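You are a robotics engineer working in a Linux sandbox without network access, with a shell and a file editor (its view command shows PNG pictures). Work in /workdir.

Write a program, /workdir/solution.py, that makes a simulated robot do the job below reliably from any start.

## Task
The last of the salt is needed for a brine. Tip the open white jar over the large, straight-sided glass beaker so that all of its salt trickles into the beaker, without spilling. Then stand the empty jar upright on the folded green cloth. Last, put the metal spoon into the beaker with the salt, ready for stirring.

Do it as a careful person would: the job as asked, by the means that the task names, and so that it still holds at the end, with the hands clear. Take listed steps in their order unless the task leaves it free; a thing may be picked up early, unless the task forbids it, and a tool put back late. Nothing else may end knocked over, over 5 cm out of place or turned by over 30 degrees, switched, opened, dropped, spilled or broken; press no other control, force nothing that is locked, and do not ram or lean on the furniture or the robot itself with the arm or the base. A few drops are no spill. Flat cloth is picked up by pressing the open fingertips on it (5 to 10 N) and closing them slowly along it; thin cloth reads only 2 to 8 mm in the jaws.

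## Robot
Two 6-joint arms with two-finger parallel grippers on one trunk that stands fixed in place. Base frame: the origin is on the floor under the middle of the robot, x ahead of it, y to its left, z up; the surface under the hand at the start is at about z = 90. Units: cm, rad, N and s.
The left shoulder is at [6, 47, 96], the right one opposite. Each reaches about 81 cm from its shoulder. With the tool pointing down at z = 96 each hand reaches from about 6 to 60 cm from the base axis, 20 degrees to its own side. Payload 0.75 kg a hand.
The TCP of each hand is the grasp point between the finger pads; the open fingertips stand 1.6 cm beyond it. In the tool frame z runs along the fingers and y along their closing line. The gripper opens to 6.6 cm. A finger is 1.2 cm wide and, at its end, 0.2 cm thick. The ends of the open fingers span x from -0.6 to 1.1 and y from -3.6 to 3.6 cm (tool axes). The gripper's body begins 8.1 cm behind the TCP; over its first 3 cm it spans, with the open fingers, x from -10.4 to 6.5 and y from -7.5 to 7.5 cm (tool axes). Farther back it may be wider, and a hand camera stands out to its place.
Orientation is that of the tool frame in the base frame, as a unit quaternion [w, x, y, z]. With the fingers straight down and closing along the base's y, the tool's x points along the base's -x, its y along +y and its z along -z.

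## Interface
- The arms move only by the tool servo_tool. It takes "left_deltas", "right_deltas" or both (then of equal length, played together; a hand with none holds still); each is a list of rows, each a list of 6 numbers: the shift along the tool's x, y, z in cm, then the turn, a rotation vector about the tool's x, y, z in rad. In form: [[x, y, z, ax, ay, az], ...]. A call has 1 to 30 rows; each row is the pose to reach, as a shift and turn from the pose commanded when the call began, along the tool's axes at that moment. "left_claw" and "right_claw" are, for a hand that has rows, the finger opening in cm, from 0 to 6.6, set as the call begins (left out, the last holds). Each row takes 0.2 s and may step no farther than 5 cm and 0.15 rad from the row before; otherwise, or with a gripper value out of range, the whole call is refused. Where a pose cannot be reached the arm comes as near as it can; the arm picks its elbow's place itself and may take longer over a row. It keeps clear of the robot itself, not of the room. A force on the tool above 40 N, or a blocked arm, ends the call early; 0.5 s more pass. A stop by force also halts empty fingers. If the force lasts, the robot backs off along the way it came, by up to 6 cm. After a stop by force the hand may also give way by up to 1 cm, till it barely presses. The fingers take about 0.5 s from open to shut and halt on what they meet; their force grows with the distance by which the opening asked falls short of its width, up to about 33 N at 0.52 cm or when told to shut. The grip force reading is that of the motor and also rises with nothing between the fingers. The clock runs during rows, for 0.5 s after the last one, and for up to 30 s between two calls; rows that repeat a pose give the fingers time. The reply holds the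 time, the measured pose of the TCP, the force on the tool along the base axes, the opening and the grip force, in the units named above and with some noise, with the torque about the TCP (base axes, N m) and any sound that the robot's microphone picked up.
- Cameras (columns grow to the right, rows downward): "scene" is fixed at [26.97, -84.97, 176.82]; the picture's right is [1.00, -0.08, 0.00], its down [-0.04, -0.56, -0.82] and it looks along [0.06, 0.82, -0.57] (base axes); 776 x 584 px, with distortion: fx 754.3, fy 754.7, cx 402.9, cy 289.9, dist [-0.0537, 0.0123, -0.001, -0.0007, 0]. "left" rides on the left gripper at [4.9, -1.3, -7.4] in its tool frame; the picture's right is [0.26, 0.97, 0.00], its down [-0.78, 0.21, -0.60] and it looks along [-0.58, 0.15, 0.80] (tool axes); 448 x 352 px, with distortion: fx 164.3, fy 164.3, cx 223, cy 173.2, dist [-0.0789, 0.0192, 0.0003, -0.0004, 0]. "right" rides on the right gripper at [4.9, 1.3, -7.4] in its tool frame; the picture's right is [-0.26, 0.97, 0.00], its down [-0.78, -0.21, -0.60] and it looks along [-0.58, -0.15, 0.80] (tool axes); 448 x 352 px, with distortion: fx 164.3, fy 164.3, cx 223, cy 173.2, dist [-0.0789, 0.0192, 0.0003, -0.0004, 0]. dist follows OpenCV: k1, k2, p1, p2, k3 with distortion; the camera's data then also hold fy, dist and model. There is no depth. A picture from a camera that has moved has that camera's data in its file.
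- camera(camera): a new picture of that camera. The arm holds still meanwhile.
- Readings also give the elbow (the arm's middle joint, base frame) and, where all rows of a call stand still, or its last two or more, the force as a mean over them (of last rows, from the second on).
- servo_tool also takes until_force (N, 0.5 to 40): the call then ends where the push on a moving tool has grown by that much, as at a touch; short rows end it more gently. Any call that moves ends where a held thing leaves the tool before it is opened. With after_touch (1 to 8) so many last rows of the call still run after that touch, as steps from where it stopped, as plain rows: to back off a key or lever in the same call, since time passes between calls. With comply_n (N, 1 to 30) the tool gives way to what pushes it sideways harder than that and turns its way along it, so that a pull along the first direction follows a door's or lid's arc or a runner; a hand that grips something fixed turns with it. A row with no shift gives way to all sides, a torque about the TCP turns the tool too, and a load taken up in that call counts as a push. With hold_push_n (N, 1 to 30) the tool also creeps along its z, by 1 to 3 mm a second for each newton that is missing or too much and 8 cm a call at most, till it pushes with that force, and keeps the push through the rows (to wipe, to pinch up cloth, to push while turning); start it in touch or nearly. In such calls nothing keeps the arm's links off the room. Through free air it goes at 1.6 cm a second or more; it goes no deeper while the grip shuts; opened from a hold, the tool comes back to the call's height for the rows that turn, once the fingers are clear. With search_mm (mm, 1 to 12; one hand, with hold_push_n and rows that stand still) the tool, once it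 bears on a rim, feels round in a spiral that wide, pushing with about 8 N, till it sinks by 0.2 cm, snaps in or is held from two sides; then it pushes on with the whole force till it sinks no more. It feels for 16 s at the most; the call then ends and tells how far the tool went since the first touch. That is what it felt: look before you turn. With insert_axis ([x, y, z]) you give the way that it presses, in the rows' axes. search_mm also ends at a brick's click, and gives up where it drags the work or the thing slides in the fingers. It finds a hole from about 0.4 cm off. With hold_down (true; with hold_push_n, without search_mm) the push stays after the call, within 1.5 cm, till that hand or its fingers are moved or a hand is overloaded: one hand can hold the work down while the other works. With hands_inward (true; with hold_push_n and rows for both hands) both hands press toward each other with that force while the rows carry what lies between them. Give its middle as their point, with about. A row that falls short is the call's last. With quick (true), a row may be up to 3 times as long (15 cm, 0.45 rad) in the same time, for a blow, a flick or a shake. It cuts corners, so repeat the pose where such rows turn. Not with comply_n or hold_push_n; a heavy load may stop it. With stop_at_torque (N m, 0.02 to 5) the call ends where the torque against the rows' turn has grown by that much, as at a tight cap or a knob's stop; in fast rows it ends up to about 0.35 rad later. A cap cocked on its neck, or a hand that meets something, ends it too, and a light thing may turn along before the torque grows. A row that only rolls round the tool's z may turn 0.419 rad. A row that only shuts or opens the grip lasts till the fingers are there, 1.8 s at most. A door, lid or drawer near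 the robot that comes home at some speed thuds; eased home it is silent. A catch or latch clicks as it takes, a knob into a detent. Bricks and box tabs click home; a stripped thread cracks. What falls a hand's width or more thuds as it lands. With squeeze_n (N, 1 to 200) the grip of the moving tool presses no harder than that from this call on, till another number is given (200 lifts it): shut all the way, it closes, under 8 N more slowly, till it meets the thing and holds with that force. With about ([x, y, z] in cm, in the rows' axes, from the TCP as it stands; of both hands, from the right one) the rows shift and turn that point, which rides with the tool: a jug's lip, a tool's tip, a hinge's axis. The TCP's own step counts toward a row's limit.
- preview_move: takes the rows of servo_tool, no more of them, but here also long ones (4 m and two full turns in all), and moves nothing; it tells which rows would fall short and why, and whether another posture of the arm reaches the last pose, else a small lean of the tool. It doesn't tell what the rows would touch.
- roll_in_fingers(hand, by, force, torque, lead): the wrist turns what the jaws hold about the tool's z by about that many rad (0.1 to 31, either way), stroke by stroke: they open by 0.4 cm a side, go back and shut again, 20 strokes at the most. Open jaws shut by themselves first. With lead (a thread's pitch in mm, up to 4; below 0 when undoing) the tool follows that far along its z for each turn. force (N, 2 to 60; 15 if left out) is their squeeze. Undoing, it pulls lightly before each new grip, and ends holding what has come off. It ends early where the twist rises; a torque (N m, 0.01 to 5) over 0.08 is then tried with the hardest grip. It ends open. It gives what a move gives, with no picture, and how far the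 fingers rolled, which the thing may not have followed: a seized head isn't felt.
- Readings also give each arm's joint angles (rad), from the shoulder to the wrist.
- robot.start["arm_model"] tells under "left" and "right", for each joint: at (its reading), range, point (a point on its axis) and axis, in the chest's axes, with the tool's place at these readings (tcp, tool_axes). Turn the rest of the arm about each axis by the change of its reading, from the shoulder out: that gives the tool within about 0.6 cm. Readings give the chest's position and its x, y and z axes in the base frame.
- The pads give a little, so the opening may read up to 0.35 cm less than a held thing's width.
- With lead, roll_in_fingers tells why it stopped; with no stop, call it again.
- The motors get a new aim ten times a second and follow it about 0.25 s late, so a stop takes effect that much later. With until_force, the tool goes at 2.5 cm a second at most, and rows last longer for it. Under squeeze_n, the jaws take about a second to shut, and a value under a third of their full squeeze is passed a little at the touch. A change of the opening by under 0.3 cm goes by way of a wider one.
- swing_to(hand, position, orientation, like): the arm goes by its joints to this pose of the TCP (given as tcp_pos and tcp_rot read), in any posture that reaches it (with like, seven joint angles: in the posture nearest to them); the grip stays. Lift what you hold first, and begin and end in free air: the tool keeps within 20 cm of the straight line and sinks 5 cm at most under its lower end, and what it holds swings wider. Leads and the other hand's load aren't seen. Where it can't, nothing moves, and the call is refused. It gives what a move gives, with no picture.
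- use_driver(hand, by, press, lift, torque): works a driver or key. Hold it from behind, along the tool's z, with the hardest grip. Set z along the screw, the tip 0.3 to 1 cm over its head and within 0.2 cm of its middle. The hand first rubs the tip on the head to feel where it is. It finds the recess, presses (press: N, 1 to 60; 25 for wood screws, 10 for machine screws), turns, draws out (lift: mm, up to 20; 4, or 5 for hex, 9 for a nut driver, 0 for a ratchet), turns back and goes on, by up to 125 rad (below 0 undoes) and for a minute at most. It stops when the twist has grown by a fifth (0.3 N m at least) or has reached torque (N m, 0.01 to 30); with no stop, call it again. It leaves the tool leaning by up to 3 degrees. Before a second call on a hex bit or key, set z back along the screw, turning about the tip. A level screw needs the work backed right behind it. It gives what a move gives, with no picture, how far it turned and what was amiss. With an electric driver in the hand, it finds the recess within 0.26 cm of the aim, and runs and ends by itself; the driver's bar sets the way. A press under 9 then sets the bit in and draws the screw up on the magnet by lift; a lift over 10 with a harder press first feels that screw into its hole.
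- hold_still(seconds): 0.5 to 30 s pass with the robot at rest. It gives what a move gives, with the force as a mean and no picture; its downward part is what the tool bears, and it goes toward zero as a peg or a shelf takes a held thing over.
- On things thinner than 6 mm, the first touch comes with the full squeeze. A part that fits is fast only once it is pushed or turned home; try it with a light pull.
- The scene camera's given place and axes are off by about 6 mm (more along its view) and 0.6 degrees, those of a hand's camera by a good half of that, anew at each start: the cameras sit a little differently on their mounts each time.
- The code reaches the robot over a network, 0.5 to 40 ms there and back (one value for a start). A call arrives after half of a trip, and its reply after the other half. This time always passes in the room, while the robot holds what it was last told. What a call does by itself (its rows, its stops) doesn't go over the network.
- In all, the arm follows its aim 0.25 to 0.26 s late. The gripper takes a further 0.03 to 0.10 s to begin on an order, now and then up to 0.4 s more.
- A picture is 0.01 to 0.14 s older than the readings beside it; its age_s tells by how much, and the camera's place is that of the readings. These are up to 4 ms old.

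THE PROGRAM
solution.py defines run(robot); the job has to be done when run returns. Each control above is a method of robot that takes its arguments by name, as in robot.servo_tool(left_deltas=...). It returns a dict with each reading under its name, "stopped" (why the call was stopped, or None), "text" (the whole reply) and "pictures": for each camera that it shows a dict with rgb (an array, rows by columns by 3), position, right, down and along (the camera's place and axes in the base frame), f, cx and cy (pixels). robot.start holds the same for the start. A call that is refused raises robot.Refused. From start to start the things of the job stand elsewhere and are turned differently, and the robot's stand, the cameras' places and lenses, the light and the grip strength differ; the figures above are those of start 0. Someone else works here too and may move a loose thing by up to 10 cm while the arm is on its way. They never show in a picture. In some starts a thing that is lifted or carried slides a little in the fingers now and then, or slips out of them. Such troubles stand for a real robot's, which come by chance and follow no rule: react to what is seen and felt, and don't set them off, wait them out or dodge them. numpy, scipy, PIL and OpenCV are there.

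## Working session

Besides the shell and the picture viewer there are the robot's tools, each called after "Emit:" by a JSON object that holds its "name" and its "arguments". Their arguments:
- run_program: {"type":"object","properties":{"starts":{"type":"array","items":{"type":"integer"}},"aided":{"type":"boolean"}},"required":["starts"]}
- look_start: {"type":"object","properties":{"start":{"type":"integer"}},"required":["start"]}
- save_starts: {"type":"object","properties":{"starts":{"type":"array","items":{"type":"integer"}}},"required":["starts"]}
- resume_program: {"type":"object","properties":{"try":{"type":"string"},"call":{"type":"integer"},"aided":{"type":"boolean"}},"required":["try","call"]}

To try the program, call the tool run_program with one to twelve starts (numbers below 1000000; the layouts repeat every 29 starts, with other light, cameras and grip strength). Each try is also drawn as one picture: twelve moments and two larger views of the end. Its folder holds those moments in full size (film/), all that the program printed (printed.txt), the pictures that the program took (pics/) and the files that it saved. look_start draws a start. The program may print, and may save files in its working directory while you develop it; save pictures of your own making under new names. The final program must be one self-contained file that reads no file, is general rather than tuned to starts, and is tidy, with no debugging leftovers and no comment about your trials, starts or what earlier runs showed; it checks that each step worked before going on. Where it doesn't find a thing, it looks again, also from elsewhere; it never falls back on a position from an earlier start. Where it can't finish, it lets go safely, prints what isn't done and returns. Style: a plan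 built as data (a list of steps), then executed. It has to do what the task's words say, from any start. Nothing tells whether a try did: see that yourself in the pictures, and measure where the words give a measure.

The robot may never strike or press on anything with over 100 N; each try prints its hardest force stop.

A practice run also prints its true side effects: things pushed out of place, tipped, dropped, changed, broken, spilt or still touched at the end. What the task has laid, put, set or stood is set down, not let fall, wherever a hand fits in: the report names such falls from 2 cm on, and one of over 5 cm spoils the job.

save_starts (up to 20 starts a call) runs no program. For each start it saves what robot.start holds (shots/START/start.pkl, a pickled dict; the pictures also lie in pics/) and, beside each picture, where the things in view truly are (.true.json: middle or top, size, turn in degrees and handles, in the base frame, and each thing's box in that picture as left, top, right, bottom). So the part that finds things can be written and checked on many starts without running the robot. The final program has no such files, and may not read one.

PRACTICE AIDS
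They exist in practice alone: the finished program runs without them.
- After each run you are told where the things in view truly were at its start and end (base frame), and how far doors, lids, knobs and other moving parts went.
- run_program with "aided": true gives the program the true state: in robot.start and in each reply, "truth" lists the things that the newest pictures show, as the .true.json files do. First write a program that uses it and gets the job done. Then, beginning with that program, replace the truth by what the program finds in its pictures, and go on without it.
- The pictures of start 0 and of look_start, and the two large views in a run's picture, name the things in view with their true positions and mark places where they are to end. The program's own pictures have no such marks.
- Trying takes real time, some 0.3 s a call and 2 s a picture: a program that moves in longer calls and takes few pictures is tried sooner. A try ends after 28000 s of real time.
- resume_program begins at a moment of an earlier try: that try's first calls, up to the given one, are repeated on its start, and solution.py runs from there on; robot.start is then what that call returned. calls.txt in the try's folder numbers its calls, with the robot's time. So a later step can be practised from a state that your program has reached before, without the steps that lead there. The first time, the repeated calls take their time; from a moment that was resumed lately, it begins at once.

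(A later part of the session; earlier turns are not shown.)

```bash
cd /workdir && cat src/1_geometry.py src/2_motion.py
```

```text
"""Pour the jar's salt into the glass beaker, stand the jar on the cloth, put the spoon in the beaker.

Things are found by fitting their outlines to the pictures. The same pictures calibrate the arms'
joints and the cameras, and every move is checked against a model of the arms and the bench.
Lengths are in cm and angles in rad, in the base frame unless said otherwise.
"""
import contextlib
import itertools
from collections import namedtuple
from functools import cached_property, partial

import cv2
import numpy as np
from scipy.ndimage import map_coordinates, maximum_filter
from scipy.spatial.transform import Rotation

UP = np.array([0.0, 0.0, 1.0])
DEG = np.pi / 180
BENCH = 90.0
WORK_AREA = ((22.0, 80.0), (-40.0, 60.0))

JAR_HEIGHT, JAR_RADIUS, NECK_RADIUS, MOUTH_RADIUS = 8.3, 4.0, 3.1, 2.8
BEAKER_HEIGHT, BEAKER_RADIUS, RIM_RADIUS = 11.1, 4.0, 4.2
LID_HEIGHT = 1.5
CLOTH_HEIGHT, CLOTH_HALF = 2.0, 8.0
SPOON_HALF, FLAT_HANDLE = 7.0, 0.3

OPEN = 6.6
FINGERTIP = np.array([0.35, 0.0, 1.64])
SHOULDER = {"left": np.array([6.0, 47.0, 96.0]), "right": np.array([6.0, -47.0, 96.0])}
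JOINT_SIGN = {"left": np.array([-1.0, 1, 1, -1, 1, -1]), "right": np.ones(6)}
UPPER_ARM, UPPER_LEAN, FOREARM, HAND = 30.585, 0.19595, 30.0, 19.97
TOOL_IN_WRIST = np.array([[0.0, 0, 1], [0, 1, 0], [-1, 0, 0]])


class Trouble(Exception):
    """A step did not work out; the message says what was seen or felt."""


class NoRoute(Trouble):
    """An arm can't get to a posture from where it is."""


# ---------------------------------------------------------------- geometry

def unit(v):
    v = np.asarray(v, float)
    return v / (length(v)[..., None] + 1e-12)


def length(v):
    return np.sqrt(dot(v, v))


def dot(a, b):
    return np.einsum("...i,...i->...", a, b)


def level(v):
    return np.asarray(v) * [1, 1, 0]


def heading(yaw):
    return np.stack([np.cos(yaw), np.sin(yaw), np.zeros(np.shape(yaw))], -1)


def bearing(v):
    return np.arctan2(v[..., 1], v[..., 0])


def at_height(xy, z):
    xy = np.asarray(xy, float)[..., :2]
    return np.concatenate([xy, np.full(xy.shape[:-1] + (1,), z)], -1)


def grid(*ranges):
    """Every combination of the given values, one in each row."""
    return np.stack(np.meshgrid(*ranges, indexing="ij"), -1).reshape(-1, len(ranges)).astype(float)


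def turn(axis, angle):
    """Rotation matrices about the x (0), y (1) or z (2) axis."""
    i, j = (axis + 1) % 3, (axis + 2) % 3
    m = np.zeros(np.shape(angle) + (3, 3))
    m[..., axis, axis] = 1
    m[..., i, i] = m[..., j, j] = np.cos(angle)
    m[..., j, i] = np.sin(angle)
    m[..., i, j] = -np.sin(angle)
    return m


def rotation(vector):
    return Rotation.from_rotvec(vector).as_matrix()


def rotation_vector(matrix):
    return Rotation.from_matrix(matrix).as_rotvec()


def transposed(m):
    return np.swapaxes(m, -1, -2)


def pointing(yaw, pitch, roll=0.0):
    """Tool axes for fingers that point along yaw, pitch below the level; unrolled, the camera is under."""
    return turn(2, yaw) @ turn(1, pitch) @ turn(0, roll) @ TOOL_IN_WRIST


# ---------------------------------------------------------------- the arm's shape

def links(side, q):
    """Elbow, wrist, TCP and tool axes at the six joint angles q."""
    waist = turn(2, q[..., 0])
    elbow = SHOULDER[side] + UPPER_ARM * (waist @ turn(1, q[..., 1] + UPPER_LEAN))[..., 2]
    forearm = waist @ turn(1, q[..., 1] + q[..., 2] - np.pi / 2)
    wrist = elbow + FOREARM * forearm[..., 0]
    axes = forearm @ turn(0, q[..., 3]) @ turn(1, q[..., 4]) @ turn(0, q[..., 5]) @ TOOL_IN_WRIST
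    return elbow, wrist, wrist + HAND * axes[..., 2], axes


def forward(side, q):
    return links(side, q)[2:]


def inverse(side, tcp, axes, bend):
    """Joint angles for a tool pose, the wrist bent down (+1) or up (-1); NaN where out of reach."""
    wrist = tcp - HAND * axes[..., 2] - SHOULDER[side]
    span = length(wrist)
    with np.errstate(invalid="ignore"):
        lift = np.arccos((UPPER_ARM ** 2 + span ** 2 - FOREARM ** 2) / (2 * UPPER_ARM * span))
        fold = np.arccos((span ** 2 - UPPER_ARM ** 2 - FOREARM ** 2) / (2 * UPPER_ARM * FOREARM))
    waist = bearing(wrist)
    shoulder = np.arccos(wrist[..., 2] / span) - lift - UPPER_LEAN
    elbow = fold + UPPER_LEAN
    m = transposed(turn(2, waist) @ turn(1, shoulder + elbow - np.pi / 2)) @ axes @ TOOL_IN_WRIST.T
    return np.stack([waist, shoulder, elbow,
                     np.arctan2(bend * m[..., 1, 0], -bend * m[..., 2, 0]),
                     bend * np.arccos(np.clip(m[..., 0, 0], -1, 1)),
                     np.arctan2(bend * m[..., 0, 1], bend * m[..., 0, 2])], -1)


def finger(points, width, sign):
    """Points of one finger in the tool frame, from their places relative to the jaw's half opening."""
    points = np.array(points, float)
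    points[..., 1] = sign * (points[..., 1] + width / 2)
    return points


BLADE_TIP = [(0.85, 0, 1.64), (-0.14, 0, 1.64), (0.85, 0.3, 1.64), (-0.14, 0.3, 1.64)]
BLADE_ROOT = [(2.1, 0.7, -5.6), (-2.8, 0.7, -5.6), (2.3, 3.3, -5.6), (-2.8, 3.3, -5.6)]
KNUCKLE = grid([-2.3, 3.1], [0.7, 3.9], [-4.4, -8.1])
GRIPPER_BALLS = np.vstack([
    grid([-1.5, 1.5], np.linspace(-5.8, 5.8, 5), [-10.1], [2.3]),
    grid([0], [0], [-14, -17, -20], [3.6]),
    [(-5, 0, -13, 1.8), (-8.2, 0, -11.3, 3.1), (5.2, 1.3, -8.6, 1.5), (5.2, -1.3, -8.6, 1.5)]])
UPPER_BALLS = np.array([(12, 3.5), (17, 3.5), (22, 3.5), (26, 3.5), (30, 4.0)])
FOREARM_BALLS = np.array([(0, 5.5), (4.5, 5.5), (9, 3.8), (13.5, 3), (18, 3.5), (22, 4.5), (26, 4.5)])


def hand_balls(width):
    """Balls (x, y, z, radius) in the tool frame that stand for the gripper."""
    blade = as_balls(np.linspace(BLADE_TIP, BLADE_ROOT, 8))
    one = np.vstack([blade, [(1.3, 2.2, -6.3, 1.9), (-1, 2.2, -6.6, 1.9)]])
    return np.vstack([finger(one, width, 1), finger(one, width, -1), GRIPPER_BALLS])


def as_balls(points, radius=0.0):
    points = np.reshape(points, (-1, 3))
    return np.c_[points, np.full(len(points), radius)]


def body_balls(side, q, tool_balls):
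    """Middles and radii of the balls of a whole arm, for each row of joint angles."""
    elbow, wrist, tcp, axes = links(side, q)
    beam = (turn(2, q[..., 0]) @ turn(1, q[..., 1]))[..., None, :, 2]
    upper = SHOULDER[side] + UPPER_BALLS[:, :1] * beam
    lower = elbow[..., None, :] + FOREARM_BALLS[:, :1] * unit(wrist - elbow)[..., None, :]
    tool = tcp[..., None, :] + tool_balls[:, :3] @ transposed(axes)
    radii = np.r_[UPPER_BALLS[:, 1], FOREARM_BALLS[:, 1], tool_balls[:, 3]]
    return np.concatenate([upper, lower, tool], -2), radii


# ---------------------------------------------------------------- moving an arm

JOINT_LOW = np.array([-2.9, -1.75, 0.4, -2.97, -1.77, -2.97])
JOINT_HIGH = np.array([2.9, 1.17, 2.9, 2.97, 2.13, 2.97])
FOLDED = [-0.7, 1.85, 0, 1.7, 0]
STRAIGHT_WRIST = 0.13
# With a straighter elbow than this, the joints' friction reads as a force near the robot's limit.
STRAIGHT_ELBOW = 0.7
# How far each joint sags and how far friction holds it back: a fixed part, and a part for each cm of reach.
SAG = np.array([[0, -7, 7, 0, 2, 0], [0, 0.64, 0, 0, 0, 0]]) / 1000
FRICTION = np.array([[3, 7, 8, 4, 5, 3], [0, 0.27, 0, 0, 0, 0]]) / 1000
JOINT_LEVER = np.array([50, 50, 40, 15, 20, 8])
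AMPLE_ROOM, LEAST_ROOM = 3.0, 0.6


def box(low, high):
    """An obstacle, given as the function that tells how far points are from it."""
    middle, half = np.add(low, high) / 2, np.subtract(high, low) / 2

    def distance(points):
        out = np.array([np.abs(points[..., axis] - middle[axis]) - half[axis] for axis in range(3)])
        return np.sqrt((np.maximum(out, 0) ** 2).sum(0)) + np.minimum(out.max(0), 0)
    return distance


def tube(top, inner, outer):
    """An upright round obstacle that reaches down from the middle of its top."""
    def distance(points):
        off = np.hypot(points[..., 0] - top[0], points[..., 1] - top[1])
        aside, above = np.maximum(off - outer, inner - off), points[..., 2] - top[2]
        return np.hypot(np.maximum(aside, 0), np.maximum(above, 0)) + np.minimum(np.maximum(aside, above), 0)
    return distance


def rod(start, end, radius):
    def distance(points):
        share = np.clip(dot(points - start, end - start) / dot(end - start, end - start), 0, 1)
        return length(points - start - share[..., None] * (end - start)) - radius
    return distance


def ground(height):
    return lambda points: points[..., 2] - height


def crowding(room):
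    """What it costs to pass obstacles with so little room."""
    return np.where(room < LEAST_ROOM, np.inf, 2 * np.clip(AMPLE_ROOM - room, 0, AMPLE_ROOM) ** 2)


Way = namedtuple("Way", "cost number path")


class Arm:
    """One arm. Its poses are true ones: the joint readings plus the offsets that the pictures reveal."""

    def __init__(self, link, side):
        self.link, self.side = link, side
        self.offsets, self.trim = np.zeros(6), np.zeros(6)
        self.aim, self.trail = None, np.zeros((0, 6))
        self.load = np.zeros((0, 4))

    @property
    def reading(self):
        return np.delete(self.link.reply[self.side + "_joint angles"], 2) * JOINT_SIGN[self.side]

    @property
    def q(self):
        return self.reading + self.offsets

    @property
    def pose(self):
        return forward(self.side, self.q)

    @property
    def width(self):
        return self.link.reply[self.side + "_width"]

    @property
    def balls(self):
        return np.vstack([hand_balls(self.width), self.load])

    def as_obstacles(self, q=None):
        elbow, wrist, tcp, axes = links(self.side, self.q if q is None else q)
        palm = tcp - 10.5 * axes[:, 2]
        return [rod(elbow, wrist, 6), rod(wrist, tcp, 6), rod(palm, palm - 3 * axes[:, 0], 10)]

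    # ---- planning

    def allows(self, q):
        return np.all((q - self.offsets > JOINT_LOW) & (q - self.offsets < JOINT_HIGH), -1)

    def room(self, q, obstacles, balls=None):
        """The least distance between the arm and the obstacles, for each row of joint angles."""
        balls = self.balls if balls is None else balls
        rows, least = q.reshape(-1, 6), []
        for part in np.array_split(rows, len(rows) // 500 + 1):
            middles, radii = body_balls(self.side, part, balls)
            least.append(np.min([(distance(middles) - radii).min(-1) for distance in obstacles], 0))
        return np.concatenate(least).reshape(q.shape[:-1])

    def ways(self, tcp, axes):
        """For candidate runs of poses: which ones the arm can follow, by what joint paths, at what cost."""
        q = np.concatenate([inverse(self.side, tcp, axes, bend) for bend in (1, -1)])
        bent = np.minimum(np.abs(q[..., 4]), np.sign(q[..., 4]) * (q[..., 4] - self.offsets[4])).min(1)
        smooth = np.all(np.abs(np.diff(q, axis=1)) < 1.2, (1, 2))
        able = np.flatnonzero(self.allows(q).all(1) & smooth & (bent > STRAIGHT_WRIST + 0.05))
        spare = np.minimum(q[able] - self.offsets - JOINT_LOW, JOINT_HIGH - q[able] + self.offsets)
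        cost = 15 * np.maximum(0.4 - bent[able], 0) + 20 * np.maximum(0.3 - spare.min(1), 0).sum(-1)
        elbow = q[able, :, 2].min(1)
        return able % len(tcp), q[able], cost + 20 * np.clip(1 - elbow, 0, 0.3) + 14 * (elbow < STRAIGHT_ELBOW)

    def rate(self, tcp, axes, cost, obstacles, balls=None):
        """The ways that pass the obstacles, the best one first."""
        index, q, strain = self.ways(tcp, axes)
        total = (cost[index] + strain + crowding(self.room(q, obstacles, balls).min(1))
                 + 0.02 * length((q[:, 0] - self.q) * JOINT_LEVER))
        return [Way(total[k], index[k], q[k]) for k in np.argsort(total)[:np.isfinite(total).sum()]]

    def best(self, *choices):
        return (self.rate(*choices) + [Way(np.inf, None, [])])[0]

    def joint_path(self, tcp, axes):
        """Joint angles for a run of poses, with the wrist bent as it is now."""
        path = inverse(self.side, tcp, axes, np.sign(self.q[4]))
        if not (np.all(np.abs(np.diff(path, axis=0)) < 1.3) and path[-1, 2] > JOINT_LOW[2] - 0.1):
            raise NoRoute(f"the {self.side} arm can't follow that path")
        return path

    def stops_near(self, q):
        """Postures for a route to pass through: above, behind and beside q, and on the way that the arm came."""
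        tcp, axes = forward(self.side, q)
        up, back, swing = grid([0, 4, 9, 16, 24], [0, 6, 13, 22], [0, -0.2, 0.2]).T
        moved = tcp + up[:, None] * UP - back[:, None] * heading(q[0])
        stops = inverse(self.side, moved, axes, np.sign(q[4]))
        stops[:, 0] += swing
        stops = np.vstack([stops[1:], self.trail])
        return np.vstack([q, stops[self.allows(stops) & (stops[:, 2] > min(q[2], STRAIGHT_ELBOW) - 0.05)]])

    def route(self, goal, obstacles, margin, upright):
        """The shortest clear joint path, if one is found; upright is a tool direction that has to point up."""
        ends = np.array([self.q, goal])
        end_room = self.room(ends, obstacles)

        def clear(a, b, steps):
            q = np.linspace(a, b, steps, axis=-2)
            away = length((q[..., None, :] - ends) * JOINT_LEVER)
            need = np.minimum((end_room - 0.2 + 0.009 * margin ** 2 * away).min(-1), margin)
            good = self.room(q, obstacles) > need
            if upright is not None:
                good &= forward(self.side, q)[1][..., 2, :] @ upright > min(self.pose[1][2] @ upright - 0.1, 0.82)
            return good.all(-1)

        if clear(ends[0], ends[1], 60):
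            return ends[1:]
        first, last = (stops[clear(stops[0], stops, 12)] for stops in map(self.stops_near, ends))
        routes = np.array([(ends[0], a, b, goal) for a in first for b in last]).reshape(-1, 4, 6)
        routes = routes[np.argsort(length(np.diff(routes, axis=1) * JOINT_LEVER).sum(1))]
        for batch in np.array_split(routes, len(routes) // 40 + 1):
            for route in batch[clear(batch[:, 1], batch[:, 2], 9)]:
                if clear(route[1], route[2], 60):
                    return route[1:]
        return None

    # ---- moving

    def strides(self, path, pace, turn_pace):
        """How many rows each step of a joint path needs."""
        tcp, axes = forward(self.side, path)
        turned = length(rotation_vector(transposed(axes[:-1]) @ axes[1:]))
        return np.max([length(np.diff(tcp, axis=0)) / pace, turned / turn_pace,
                       np.abs(np.diff(path, axis=0)).max(1) / (1.5 * turn_pace)], 0) + 1e-9

    def softness(self, q):
        _, wrist, tcp, _ = links(self.side, q)
        reach = dot((wrist + tcp) / 2 - SHOULDER[self.side], heading(q[..., 0]))[..., None]
        return self.trim + SAG[0] + reach * SAG[1], FRICTION[0] + reach * FRICTION[1]

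    def follow(self, path, pace=3.0, turn_pace=0.11, press=False):
        """Go along a joint path, the aim led ahead by what sag and friction take away; to press, the lead stays."""
        corners = np.vstack([self.q, path])
        fine = resample(corners, np.arange(len(corners)), np.linspace(0, len(corners) - 1, 20 * len(corners)))
        clock = np.r_[0, np.cumsum(self.strides(fine, pace, turn_pace) * np.where(fine[1:, 2] < STRAIGHT_ELBOW, 2, 1))]
        rows = np.arange(int(clock[-1]) + 3)
        speed = np.minimum(np.minimum(rows, rows[::-1]) + 1, 3)
        path = resample(fine, clock, np.r_[0, np.cumsum(speed)] / speed.sum() * clock[-1])
        lead = itertools.accumulate(np.diff(path, axis=0), initial=np.zeros(6),
                                    func=lambda led, step: np.clip(led + 900 * step, -1, 1))
        sag, friction = self.softness(path)
        rest = path - self.offsets - sag
        aims = rest + friction * list(lead)
        self.play(np.vstack([aims[1:], aims[-1], aims[-1] if press else rest[-1]]))

    def travel(self, goals, obstacles, upright=None):
        """Go to the first of these postures that has a route, a roomy one if it can be; returns its number."""
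        margins = [AMPLE_ROOM, AMPLE_ROOM / 2] + [AMPLE_ROOM / 3] * bool(len(self.load))
        for margin, (number, goal) in itertools.product(margins, enumerate(goals)):
            route = self.route(goal, obstacles, margin, upright)
            if route is not None:
                self.trim, self.trail = np.zeros(6), np.vstack([self.q, route])
                self.follow(route, pace=margin * (0.75 if len(self.load) else 1.05))
                return number
        raise NoRoute(f"the {self.side} arm has no clear way there")

    def begin(self, tcp, axes, cost, near, on_the_way, upright=None, balls=None):
        """Travel to the start of the best run of poses that passes the near obstacles; returns its number."""
        ways = self.rate(tcp, axes, cost, near, balls)[:5]
        return ways[self.travel([way.path[0] for way in ways], on_the_way, upright)].number

    def glide(self, tcp, axes=None, pace=1.0, press=False):
        """Move the tool along a straight line."""
        here, now = self.pose
        share = np.linspace(0, 1, 9)[:, None]
        change = np.zeros(3) if axes is None else rotation_vector(now.T @ axes)
        path = self.joint_path(here + share * (tcp - here), now @ rotation(share * change))
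        self.follow(path[1:], pace, 0.07, press)
        return path[-1]

    def withdraw(self, far, rise, obstacles):
        """Draw the hand back along its fingers and up; the less room there is behind it, the more upward."""
        tcp, axes = self.pose
        back = np.linspace(far, 0, 5)[:, None]
        ends = tcp - back * unit(axes[:, 2] + 0.12 * UP) + (rise + far - back) * UP
        room = np.nan_to_num(self.room(inverse(self.side, ends, axes, np.sign(self.q[4])), obstacles), nan=-99)
        if room.max() < min(LEAST_ROOM, self.room(self.q, obstacles) - 0.2):
            raise NoRoute(f"the {self.side} hand has no room to draw back")
        self.glide(ends[np.minimum(room, 2 * LEAST_ROOM).argmax()], pace=far / 2.5)

    def touch_down(self, tcp, axes, lag=0.2):
        """Lower the tool to about this pose, at last in small steps, until it stays lag short of its aim."""
        self.settle(self.glide(tcp + 1.4 * UP, axes), 0.2)
        self.glide(tcp + 0.4 * UP, axes, 0.5, press=True)
        for depth in np.arange(-0.2, 1.7, 0.2):
            height = self.pose[0][2]
            self.glide(tcp - depth * UP, axes, 0.5, press=True)
            if height - self.pose[0][2] < 0.08 and self.pose[0][2] > tcp[2] - depth + lag:
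                return
        raise Trouble(f"the {self.side} hand feels nothing under it")

    def settle(self, goal, tolerance):
        """Take out what the soft joints have left of a move through free air."""
        for _ in range(3):
            if length(forward(self.side, goal)[0] - self.pose[0]) < tolerance:
                return
            self.trim = np.clip(self.trim + 0.6 * (self.q - goal), -0.015, 0.015)
            self.follow(goal)

    def play(self, aims):
        """Send joint aims as rows of tool poses. Rows can't pass a straight wrist, so a swing does that."""
        if self.aim is None:
            self.swing(self.reading - self.softness(self.q)[0])
        for bend, run in itertools.groupby(aims, wrist_bend):
            if bend:
                run = np.array(list(run))
                if bend != wrist_bend(self.aim):
                    self.swing(run[0])
                run = np.vstack([self.aim, run])
                parts = np.ceil(self.strides(run, 4.5, 0.14)).astype(int)
                rows = np.vstack([np.linspace(a, b, n + 1)[1:] for a, b, n in zip(run, run[1:], parts)])
                for chunk in np.array_split(rows, (len(rows) + 29) // 30):
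                    self.send(chunk)

    def send(self, aims):
        (origin, frame), (tcp, axes) = forward(self.side, self.aim), forward(self.side, aims)
        rows = np.c_[(tcp - origin) @ frame, rotation_vector(frame.T @ axes)]
        self.arrive(aims[-1], self.link.call("servo_tool", **{self.side + "_deltas": rows.tolist()}))

    def swing(self, aim):
        tcp, axes = forward(self.side, aim)
        self.arrive(aim, self.link.call("swing_to", hand=self.side, position=tcp.tolist(),
                                        orientation=np.roll(Rotation.from_matrix(axes).as_quat(), 1).tolist(),
                                        like=np.insert(aim * JOINT_SIGN[self.side], 2, 0).tolist()))

    def arrive(self, aim, reply):
        self.aim = aim
        if reply["stopped"] or "out of reach" in reply["text"] or np.abs(self.reading - aim).max() > 0.25:
            self.aim = None
            raise Trouble(f"the {self.side} arm did not get there: {reply['stopped'] or 'it fell short'}")

    def set_jaws(self, width):
        reply = self.link.call("servo_tool", **{self.side + "_deltas": [[0.0] * 6] * 4, self.side + "_claw": width})
        if reply["stopped"]:
            self.aim = None


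def wrist_bend(q):
    return np.sign(q[4]) * (abs(q[4]) > STRAIGHT_WRIST)


def resample(path, clock, times):
    return np.stack([np.interp(times, clock, column) for column in path.T], 1)


class Link:
    """The line to the robot; it keeps the newest readings."""

    def __init__(self, robot):
        self.robot, self.reply = robot, robot.start

    def call(self, control, **arguments):
        try:
            self.reply = getattr(self.robot, control)(**arguments)
        except self.robot.Refused as refusal:
            raise Trouble(f"{control} was refused: {refusal}") from refusal
        return self.reply

    def picture(self, camera):
        return self.robot.camera(camera=camera)["pictures"][camera]
```

```bash
cd /workdir && cat src/3_vision.py src/4_calibration.py
```

```text
# ---------------------------------------------------------------- pictures

def sample(image, pixels, outside=0.0):
    return map_coordinates(image, pixels.reshape(-1, 2).T[::-1], order=1, cval=outside).reshape(pixels.shape[:-1])


def blurred(image, sigma):
    return cv2.GaussianBlur(image, (0, 0), float(sigma))


def across(directions):
    return unit(directions[..., ::-1] * [-1, 1])


def line_filters(angle):
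    """Two kernels, for a step and for a thin line, whose normal has this angle."""
    y, x = np.mgrid[-5:6, -5:6]
    off, along = (x * np.cos(angle) + y * np.sin(angle)) / 0.8, (y * np.cos(angle) - x * np.sin(angle)) / 2
    bell = np.exp(-(off ** 2 + along ** 2) / 2)
    kernels = off * bell, (off ** 2 - np.average(off ** 2, weights=bell)) * bell
    return [kernel / np.abs(kernel).sum() for kernel in kernels]


DIRECTIONS = 16
LINE_FILTERS = [line_filters(k * np.pi / DIRECTIONS) for k in range(DIRECTIONS)]


class View:
    """One picture, the camera that took it, and how far each pixel sees before something known is in the way."""

    def __init__(self, camera, picture):
        self.camera, self.rgb = camera, picture["rgb"]
        self.focal, self.distortion = picture["f"], np.array(picture["dist"], float)
        self.lens = np.array([[picture["f"], 0, picture["cx"]], [0, picture["fy"], picture["cy"]], [0, 0, 1.0]])
        self.position = np.array(picture["position"], float)
        self.axes = rotation(rotation_vector(np.stack([picture[k] for k in ("right", "down", "along")], 1)))
        self.sight = np.full(self.rgb.shape[:2], 300, np.float32)
        self.softened = {}

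    @cached_property
    def colours(self):
        return blurred(self.rgb.astype(np.float32), 0.6) + 10

    @cached_property
    def grey(self):
        return np.log(self.colours.mean(2))

    def tint(self, channel):
        tint = np.log(self.colours[..., channel] / np.delete(self.colours, channel, 2).max(2))
        return tint - np.median(tint)

    @cached_property
    def red(self):
        return self.tint(0)

    @cached_property
    def lines(self):
        """How plainly (in percent) each pixel lies on a sharp line, however faint, of each direction."""
        detail = np.log(self.rgb.mean(2, dtype=np.float32) + 10)
        detail -= blurred(detail, 2)
        layers = np.empty((DIRECTIONS, *detail.shape), np.float32)
        for layer, pair in zip(layers, LINE_FILTERS):
            layer[:] = sum(cv2.filter2D(detail, -1, kernel) ** 2 for kernel in pair)
        mean = layers.mean(0)
        usual = 2 * mean + np.median(mean) + 1e-7
        for layer in layers:
            layer[:] = 125 - 125 / (1 + (layer / usual) ** 3)
        layers -= layers.mean(0)
        return np.rint(layers, out=layers).astype(np.int8)

    def on_lines(self, pixels, normals, sigma):
        """How plainly these pixels lie within about sigma of lines with these normals (up to 1)."""
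        sigma = 0.4 * 1.5 ** max(round(np.log(sigma / 0.4) / np.log(1.5)), 0)
        step = max(int(sigma), 1)
        if sigma not in self.softened:
            self.softened[sigma] = np.array([np.rint(blurred(np.float32(layer), sigma)[::step, ::step]).astype(np.int8)
                                             for layer in self.lines])
        layers = self.softened[sigma]
        direction = np.rint(bearing(normals) * DIRECTIONS / np.pi).astype(int) % DIRECTIONS
        at = np.clip(np.rint(pixels / step), 0, np.subtract(layers.shape[:0:-1], 1)).astype(int)
        return layers[direction, at[..., 1], at[..., 0]] / 100

    def pixels(self, local):
        """Pixels of points that are given in the camera's own frame."""
        k1, k2, p1, p2, k3 = self.distortion
        depth = np.maximum(local[..., 2], 1e-3)
        x, y = local[..., 0] / depth, local[..., 1] / depth
        r2 = np.minimum(x * x + y * y, 9)
        gain = 1 + r2 * (k1 + r2 * (k2 + r2 * k3)) + 2 * np.clip(p1 * y + p2 * x, -0.1, 0.1)
        return np.stack([x * gain + p2 * r2, y * gain + p1 * r2], -1) * self.lens.diagonal()[:2] + self.lens[:2, 2]

    def project(self, points):
        return self.pixels((points - self.position) @ self.axes)

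    def sees(self, points):
        return sample(self.sight, self.project(points)) > length(points - self.position)

    def trace(self, outline):
        """Pixels, normals, pixels per cm and visibility of an outline's points."""
        pixels, far = self.project(outline.points), length(outline.points - self.position)
        normals = across(self.project(outline.points + 0.01 * outline.tangents) - pixels)
        return pixels, normals, self.focal / far, outline.shown & (sample(self.sight, pixels) > far)

    def hide_behind(self, corners, far=None):
        """Note that a convex body with these corners is in the way."""
        pairs = np.array(list(itertools.combinations(corners, 2)))
        local = (np.linspace(pairs[:, 0], pairs[:, 1], 12).reshape(-1, 3) - self.position) @ self.axes
        local = local[local[:, 2] > 0.38 * length(local)]
        if not len(local):
            return
        hull = cv2.convexHull(self.pixels(local).astype(np.int32))
        mask = cv2.fillConvexPoly(np.zeros(self.sight.shape, np.uint8), hull, 1)
        mask = cv2.dilate(mask, np.ones((7, 7))) > 0
        far = length(corners.mean(0) - self.position) if far is None else far
        self.sight[mask] = np.minimum(self.sight[mask], far)

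    def hide_behind_balls(self, middles, radii):
        depth, far = (middles - self.position) @ self.axes[:, 2], length(middles - self.position)
        layer, pixels = self.sight.copy(), self.project(middles)
        for k in np.argsort(-far):
            if depth[k] > max(0.45 * far[k], 8):
                cv2.circle(layer, pixels[k].astype(int), int(self.focal * (radii[k] + 0.6) / depth[k]), far[k], -1)
        self.sight = np.minimum(self.sight, layer)

    def hide_colours(self):
        """Leave out what is red or green: glass and steel aren't."""
        self.sight[cv2.dilate(np.maximum(self.red, self.tint(1)), np.ones((5, 5))) > 0.25] = 0

    def straight_lines(self):
        """Each straight edge as the normal of its plane, its middle ray (camera frame) and its angle's spread."""
        lens, size = self.lens.copy(), self.rgb.shape[1::-1]
        if self.camera != "scene":
            lens[:2] *= [1.3, 1.3, 1.45]
            size = tuple(int(1.45 * n) for n in size)
        maps = cv2.initUndistortRectifyMap(self.lens, self.distortion, None, lens, size, cv2.CV_32FC1)
        flat = cv2.remap(self.rgb.mean(2, dtype=np.float32), *maps, cv2.INTER_CUBIC, borderMode=cv2.BORDER_REPLICATE)
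        flat = np.clip(128 + 2 * (flat - blurred(flat, 12)), 0, 255).astype(np.uint8)
        free = cv2.erode(cv2.remap(self.sight, *maps, cv2.INTER_NEAREST), np.ones((7, 7)))
        found = cv2.createLineSegmentDetector().detect(flat)[0]
        ends = np.zeros((0, 2, 2)) if found is None else found.reshape(-1, 2, 2).astype(float)
        ends = ends[(length(ends[:, 0] - ends[:, 1]) > 18) & (sample(free, ends.mean(1)) > 25)]
        rays = unit(np.dstack([(ends - lens[:2, 2]) / lens.diagonal()[:2], np.ones(ends.shape[:2])]))
        return (unit(np.cross(rays[:, 0], rays[:, 1])), unit(rays.sum(1)),
                np.hypot(0.006, 0.4 / length(ends[:, 0] - ends[:, 1])))


# ---------------------------------------------------------------- the outlines of things

Outline = namedtuple("Outline", "points tangents kinds shown")
EDGE, FAINT, BRIGHT, RED, BLANK = range(5)


def round_outline(top, frame, eye, rims, sides):
    """Outline of a turned body, seen from eye. Its circles are given as (radius, depth under the top)."""
    top, axis = top[..., None, :], frame[..., None, :, 2]
    height = dot(eye - top, axis)
    aside = eye - top - height[..., None] * axis
    far, front = length(aside) + 1e-9, unit(aside)
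    flank = np.cross(axis, front)
    parts = []

    def outward(angle):
        return np.cos(angle)[..., None] * front + np.sin(angle)[..., None] * flank

    for (radius, depth), whole, count, kind, shown in rims(height / np.hypot(height, far)):
        extent = np.full(far.shape, np.pi) if whole else np.arccos(np.minimum(radius / far, 1))
        angle = extent * np.linspace(-1, 1, 2 * count + 1)[1::2]
        parts.append((top - depth * axis + radius * outward(angle), outward(angle + np.pi / 2), kind,
                      shown & (extent > 0.6)))
    for (start, end, count, kind), sign in itertools.product(sides, (1, -1)):
        radius, depth = np.linspace(start, end, count).T
        slope = (end[0] - start[0]) / (end[1] - start[1])
        cosine = (start[0] - slope * (height + start[1])) / far
        out = outward(sign * np.arccos(np.clip(cosine, -1, 1)))
        points = top - depth[:, None] * axis + radius[:, None] * out
        parts.append((points, np.broadcast_to(slope * out - axis, points.shape), kind, np.abs(cosine) < 0.8))
    return Outline(np.concatenate([p[0] for p in parts], -2), np.concatenate([p[1] for p in parts], -2),
                   np.concatenate([np.full(p[0].shape[-2], p[2]) for p in parts]),
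                   np.concatenate([np.broadcast_to(p[3], p[0].shape[:-1]) for p in parts], -1))


def jar_outline(top, frame, eye):
    def rims(elevation):
        return [((3.24, 1.54), False, 26, RED, True),
                ((2.96, 0.04), True, 28, BRIGHT, elevation > 0.2),
                ((NECK_RADIUS - 0.03, 0.0), False, 18, EDGE, elevation < 0.02),
                ((JAR_RADIUS - 0.07, 7.85), False, 12, EDGE, elevation > -0.6),
                ((JAR_RADIUS - 0.15, 8.1), True, 24, EDGE, elevation <= -0.6)]
    return round_outline(top, frame, eye, rims, [((NECK_RADIUS, 0.3), (NECK_RADIUS, 1.1), 3, EDGE),
                                                 ((JAR_RADIUS, 3.4), (JAR_RADIUS, 7.4), 9, EDGE)])


def beaker_outline(top, frame, eye):
    def rims(elevation):
        return [((RIM_RADIUS, 0.1), True, 36, FAINT, elevation > 0.15),
                ((RIM_RADIUS, 0.1), False, 12, FAINT, elevation <= 0.15),
                ((BEAKER_RADIUS - 0.1, BEAKER_HEIGHT - 0.1), False, 12, FAINT, True)]
    return round_outline(top, frame, eye, rims, [((BEAKER_RADIUS, 2), (BEAKER_RADIUS, 10.4), 14, FAINT)])


def wire(line, spacing, kind=EDGE):
    """Evenly spaced points along a polyline, with their tangents and kind."""
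    line = np.array(line, float)
    run = np.r_[0, np.cumsum(length(np.diff(line, axis=0)))]
    marks = np.arange(spacing / 2, run[-1], spacing)
    return (resample(line, run, marks), unit(resample(line, run, marks + 0.2) - resample(line, run, marks - 0.2)),
            np.full(len(marks), kind))


def wire_outline(wires, origin, frame):
    points, tangents, kinds = (np.concatenate(part) for part in zip(*wires))
    return Outline(origin[..., None, :] + points @ transposed(frame), tangents @ transposed(frame),
                   kinds, np.ones(len(kinds), bool))


# The lying spoon's edge as (along it, half width, height). Past its ends there should be no edge.
SPOON_HANDLE = np.array([(-7, 0, 0.25), (-6.75, 0.37, 0.25), (-5.5, 0.4, 0.22), (-3, 0.33, 0.48), (0, 0.23, 1.15),
                         (1.3, 0.19, 1.35), (2.1, 0.22, 1.35)])
SPOON_BOWL = np.array([(2.3, 0.37, 1.35), (2.8, 0.87, 1.25), (3.6, 1.3, 1.15), (4.6, 1.47, 1.05), (5.6, 1.28, 1),
                       (6.4, 0.9, 1), (6.85, 0.47, 1), (7, 0, 1)])
SPOON_WIRES = [wire(np.multiply(line, [1, sign, 1]), spacing, kind) for sign in (1, -1) for line, spacing, kind in [
    (SPOON_HANDLE, 0.6, EDGE), (SPOON_BOWL, 0.35, EDGE),
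    ([(-8.5, 0.3, 0), (-11.5, 0.3, 0)], 0.75, BLANK), ([(8.5, 0.3, 0.6), (11.5, 0.3, 0.6)], 0.75, BLANK)]]


def spoon_outline(origin, frame, _):
    return wire_outline(SPOON_WIRES, origin, frame)


# The balance, from the middle of its foot: the boxes that hold it, and its plainest edges.
BALANCE_BOXES = np.array([[(-6.1, -10.2, 0), (18.3, 10.2, 37.5)], [(-18.3, -10.2, 0), (-14, 10.2, 6)],
                          [(-14, -10.2, 0), (-10, 10.2, 7.4)], [(-10, -10.2, 0), (-6, 10.2, 9)],
                          [(-9, -9, 23), (0, -3, 38.5)]])
BALANCE_WIRES = [wire(line, 2.5) for line in [
    [(-5.9, -10, 37), (-5.9, 10, 37), (17.6, 10, 37), (17.6, -10, 37), (-5.9, -10, 37)],
    [(-5.5, 10.1, 8.6), (-17.3, 10.1, 4.3), (-17.3, -10.1, 4.3), (-5.5, -10.1, 8.6), (-5.5, 10.1, 8.6)],
    [(-5.2, 9.5, 10), (-5.2, 9.5, 35)]]]
BALANCE_LEFT_WIRES = [wire([(-5, 10, 0), (17, 10, 0)], 2.5), wire([(16.9, 9.7, 7), (16.9, 9.7, 35)], 2.5)]


def balance_outline(origin, frame, eye):
    outline = wire_outline(BALANCE_WIRES + BALANCE_LEFT_WIRES, origin, frame)
    always = np.arange(len(outline.kinds)) < sum(len(kinds) for *_, kinds in BALANCE_WIRES)
    return outline._replace(shown=always | (eye[1] > origin[..., 1, None] + 15))


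# ---------------------------------------------------------------- fitting

def solve(misfit, start, prior, spread, tolerances):
    """Robust least squares with a prior. misfit maps rows of parameters to rows of errors."""
    x, nudge = np.array(start, float), 1e-3 * spread
    for tolerance in tolerances:
        errors = misfit(x + np.vstack([0 * nudge, np.diag(nudge)]))
        slopes = (errors[1:] - errors[0]) / nudge[:, None]
        weighted = slopes / (1 + (errors[0] / tolerance) ** 2) ** 2
        information = weighted @ slopes.T + np.diag(spread ** -2.0)
        x = x - np.linalg.solve(information, weighted @ errors[0] + (x - prior) / spread ** 2)
    return x, np.linalg.inv(information)


def likeness(view, outline, slack):
    """For each pose of an outline: how well the picture bears it out (up to 1), and what share of it is in sight."""
    pixels, normals, scale, shown = view.trace(outline)
    sigma = np.clip(slack * np.median(scale[..., 0]), 0.3, 8)
    marks = view.on_lines(pixels, normals, sigma)
    ring = outline.kinds == RED
    if ring.any():
        red, at = blurred(np.clip(view.red / 0.25, 0, 1.3), sigma), pixels[..., ring, :]
        off = normals[..., ring, :] * (0.6 * scale[..., ring, None] + 1.5 * sigma + 1)
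        marks[..., ring] = 1.5 * (sample(red, at) - np.maximum(sample(red, at + off), sample(red, at - off))) - 0.3
    blank = outline.kinds == BLANK
    marks[..., blank] = -2.5 * np.maximum(marks[..., blank] - 0.1, 0)
    count = np.sum(outline.shown & ~blank, -1) + 1e-9
    return (marks * shown).sum(-1) / count, (shown & ~blank).sum(-1) / count


def edge_offsets(view, outline, reach):
    """How far along its normal each point of an outline lies from its edge in the picture, and how surely."""
    pixels, normals, scale, shown = view.trace(outline)
    offsets = np.arange(-reach, reach + 0.1, 0.5)

    def profile(image, shift):
        return sample(image, pixels[:, None] + (offsets + shift)[..., None] * normals[:, None], np.nan)

    def step(shift):
        return np.abs(profile(view.grey, shift + 1) - profile(view.grey, shift - 1))

    def ridge(image, wide):
        return (sum(profile(image, k * wide / 3) for k in (-1, 0, 1)) / 3
                - (profile(image, wide) + profile(image, -wide)) / 2)

    wide = 0.25 * scale[:, None]
    strength = np.nan_to_num(np.choose(outline.kinds[:, None], [
        step(0) / 0.08, (step(-1) + step(0) + step(1)) / 0.15,
        ridge(view.grey, wide + 1) / 0.07, ridge(view.red, wide + 2) / 0.1, 0]))
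    before, at, after = strength[:, :-2], strength[:, 1:-1], strength[:, 2:]
    peaks = np.maximum(at, 0) * (at >= before) * (at > after)
    best = np.arange(len(at)), (np.sqrt(peaks) * np.exp(-0.4 * (offsets[1:-1] / reach) ** 2)).argmax(1)
    between = (before - after)[best] / np.minimum((before - 2 * at + after)[best], -1e-6) / 4
    return (pixels + (offsets[1:-1][best[1]] + np.clip(between, -0.25, 0.25))[:, None] * normals, normals,
            np.clip(peaks[best] - 0.15, 0, 1) * shown)


Fit = namedtuple("Fit", "view origin frame covariance quality share")


def fit(view, shape, origin, frame, spread):
    """Draw a shape onto the edges near it; spread tells how far it may shift and turn on each axis."""
    def posed(x):
        return origin + x[..., :3], rotation(x[..., 3:]) @ frame

    x, scale = np.zeros(6), view.focal / length(origin - view.position)
    for reach in (0.35, 0.2, 0.12):
        reach = np.ceil(1.5 + reach * scale)
        targets, normals, sure = edge_offsets(view, shape(*posed(x), view.position), reach)

        def misfit(rows):
            return dot(view.project(shape(*posed(rows), view.position).points) - targets, normals) * np.sqrt(sure)
        x, covariance = solve(misfit, x, 0, spread, [reach, reach / 2, reach / 3])
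    support, share = likeness(view, shape(*posed(x), view.position), 0.03)
    return Fit(view, *posed(x), covariance[:3, :3], support / max(share, 1e-6), share)


def fit_near(view, shape, origin, frame, doubt, spread):
    """Fit a shape that may be as much as doubt away from where it is thought to be."""
    steps = np.linspace(-doubt, doubt, 9)
    shifts = grid(steps, steps, steps[::4]) @ view.axes.T
    support, share = likeness(view, shape(origin + shifts, frame, view.position), doubt / 8)
    return fit(view, shape, origin + shifts[(support - 0.2 * share - 0.02 * length(shifts)).argmax()], frame, spread)


# ---------------------------------------------------------------- calibration

FINGER_EDGES = np.array([[(1.69, 2.11, -2.67), (0.87, 0.4, 1.33)], [(0.7, 0, 1.64), (0.0, 0, 1.64)],
                         [(-0.14, 0, 1.64), (-2.63, 0.69, -5.17)]])
OFFSET_SPREAD = np.array([3, 1.3, 1.7, 5, 3.5, 5]) * DEG
CAMERA_SLOT = {"left": slice(0, 6), "right": slice(6, 12), "scene": slice(12, 18)}


def camera_mount(view, arm):
    """Place and axes of a hand's camera in its tool frame, refined by where it sees the fingers."""
    tcp, axes = forward(arm.side, arm.reading)
    place, frame = (view.position - tcp) @ axes, axes.T @ view.axes
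    along = np.linspace(FINGER_EDGES[:, 0], FINGER_EDGES[:, 1], 21)
    points, ahead = (np.vstack([finger(along[1 + sign * k::2][:10].reshape(-1, 3), arm.width, sign)
                                for sign in (1, -1)]) for k in (0, 1))

    def project(x, points):
        return view.pixels((points - place - x[..., None, :3]) @ rotation(x[..., 3:]) @ frame)

    def rise(pixels, normals, gap):
        inside, outside = (sample(view.grey, pixels + sign * gap * normals, 9) for sign in (-1, 1))
        return (outside - inside) * (inside < np.log(95)) * (outside < 9)

    x = np.zeros(6)
    shifts = grid(*[np.arange(-1.2, 1.3, 0.12)] * 3, [0], [0], [0])
    normals = across(project(x, ahead) - project(x, points))
    x = shifts[np.clip(rise(project(shifts, points), normals, 2.5), -0.4, 0.4).sum(1).argmax()]
    for reach in (5, 3, 2):
        pixels = project(x, points)
        normals = across(project(x, ahead) - pixels)
        offsets = np.arange(-reach, reach + 0.1, 0.25)[:, None]
        edge = rise(pixels[:, None] + offsets * normals[:, None], normals[:, None], 1)
        targets, clear = pixels + (offsets[edge.argmax(1)] + 0.3) * normals, edge.max(1) > 0.2
        x, _ = solve(lambda rows: 2 * clear * dot(project(rows, points) - targets, normals),
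                     x, 0, np.repeat([0.3, 0.004], 3), [3 * reach, 2 * reach, reach])
    return place + x[:3], rotation(x[3:]) @ frame


class Calibration:
    """Adjusts the joint offsets, the scene camera and the places of things to all that has been seen.

    The edges of the room run along the base axes, which shows how a camera is turned; things of
    known height that are seen from several sides show where it is.
    """

    def __init__(self, arms, views):
        self.arms = arms
        self.mounts = {side: camera_mount(views[side], arm) for side, arm in arms.items()}
        self.mounts["scene"] = views["scene"].position, views["scene"].axes
        self.values = np.zeros(18)
        self.spread = np.r_[OFFSET_SPREAD, OFFSET_SPREAD, [0.7] * 3, [0.6 * DEG] * 3]
        self.shots, self.lines, self.sightings = [], {}, {}

    def camera_pose(self, camera, reading, values):
        (place, frame), own = self.mounts[camera], values[..., CAMERA_SLOT[camera]]
        if camera == "scene":
            return place + own[..., :3], rotation(own[..., 3:]) @ frame
        tcp, axes = forward(camera, reading + own)
        return tcp + axes @ place, axes @ frame

    def register(self, view):
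        """Give the view the number of its camera's posture, and its place by what is known so far."""
        reading = self.arms[view.camera].reading if view.camera in self.arms else np.zeros(6)
        same = [camera == view.camera and np.abs(reading - then).max() < 0.0015 for camera, then in self.shots]
        view.shot = (same + [True]).index(True)
        if not any(same):
            self.shots.append((view.camera, reading))
        self.place(view)

    def place(self, view):
        view.position, view.axes = self.camera_pose(*self.shots[view.shot], self.values)

    def add_lines(self, view):
        if view.shot not in self.lines:
            self.lines[view.shot] = view.straight_lines()

    def new_mark(self, origin):
        """A place on the bench to be adjusted; returns where among the values its x and y begin."""
        self.values, self.spread = np.r_[self.values, origin[:2]], np.r_[self.spread, 5, 5]
        return len(self.values) - 2

    def add_sighting(self, mark, height, vagueness, seen):
        view = seen.view
        local = (seen.origin - view.position) @ view.axes
        covariance = 3 * view.axes.T @ seen.covariance @ view.axes + 1e-4 * np.outer(local, local)
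        covariance += vagueness ** 2 * np.eye(3)
        self.sightings[view.shot, mark] = height, local, np.linalg.cholesky(np.linalg.inv(covariance))

    def misfit(self, rows):
        poses = [self.camera_pose(camera, reading, rows) for camera, reading in self.shots]
        errors = []
        for shot, (normals, rays, spread) in self.lines.items():
            to_base = transposed(poses[shot][1])
            skew = np.abs(normals @ to_base) / np.sqrt(np.maximum(1 - (rays @ to_base) ** 2, 0.01))
            errors.append(skew.min(-1) / spread)
        for (shot, mark), (height, local, weights) in self.sightings.items():
            position, axes = poses[shot]
            expected = np.einsum("ri,rij->rj", at_height(rows[:, mark:mark + 2], height) - position, axes)
            errors.append((expected - local) @ weights)
        return np.hstack(errors)

    def adjust(self, views, rough=False):
        lines = sum(len(spread) for *_, spread in self.lines.values())
        tolerances = [np.r_[np.full(lines, t), np.full(3 * len(self.sightings), 2 * t)]
                      for t in ((12, 9, 7, 5, 4, 3, 2.5, 2, 2, 1.5, 1.5, 1.5) if rough else (3, 2, 1.5, 1.5))]
        prior = np.r_[np.zeros(18), self.values[18:]]
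        self.values, _ = solve(self.misfit, self.values, prior, self.spread, tolerances)
        for side, arm in self.arms.items():
            arm.offsets = self.values[CAMERA_SLOT[side]].copy()
        for view in views:
            self.place(view)
```

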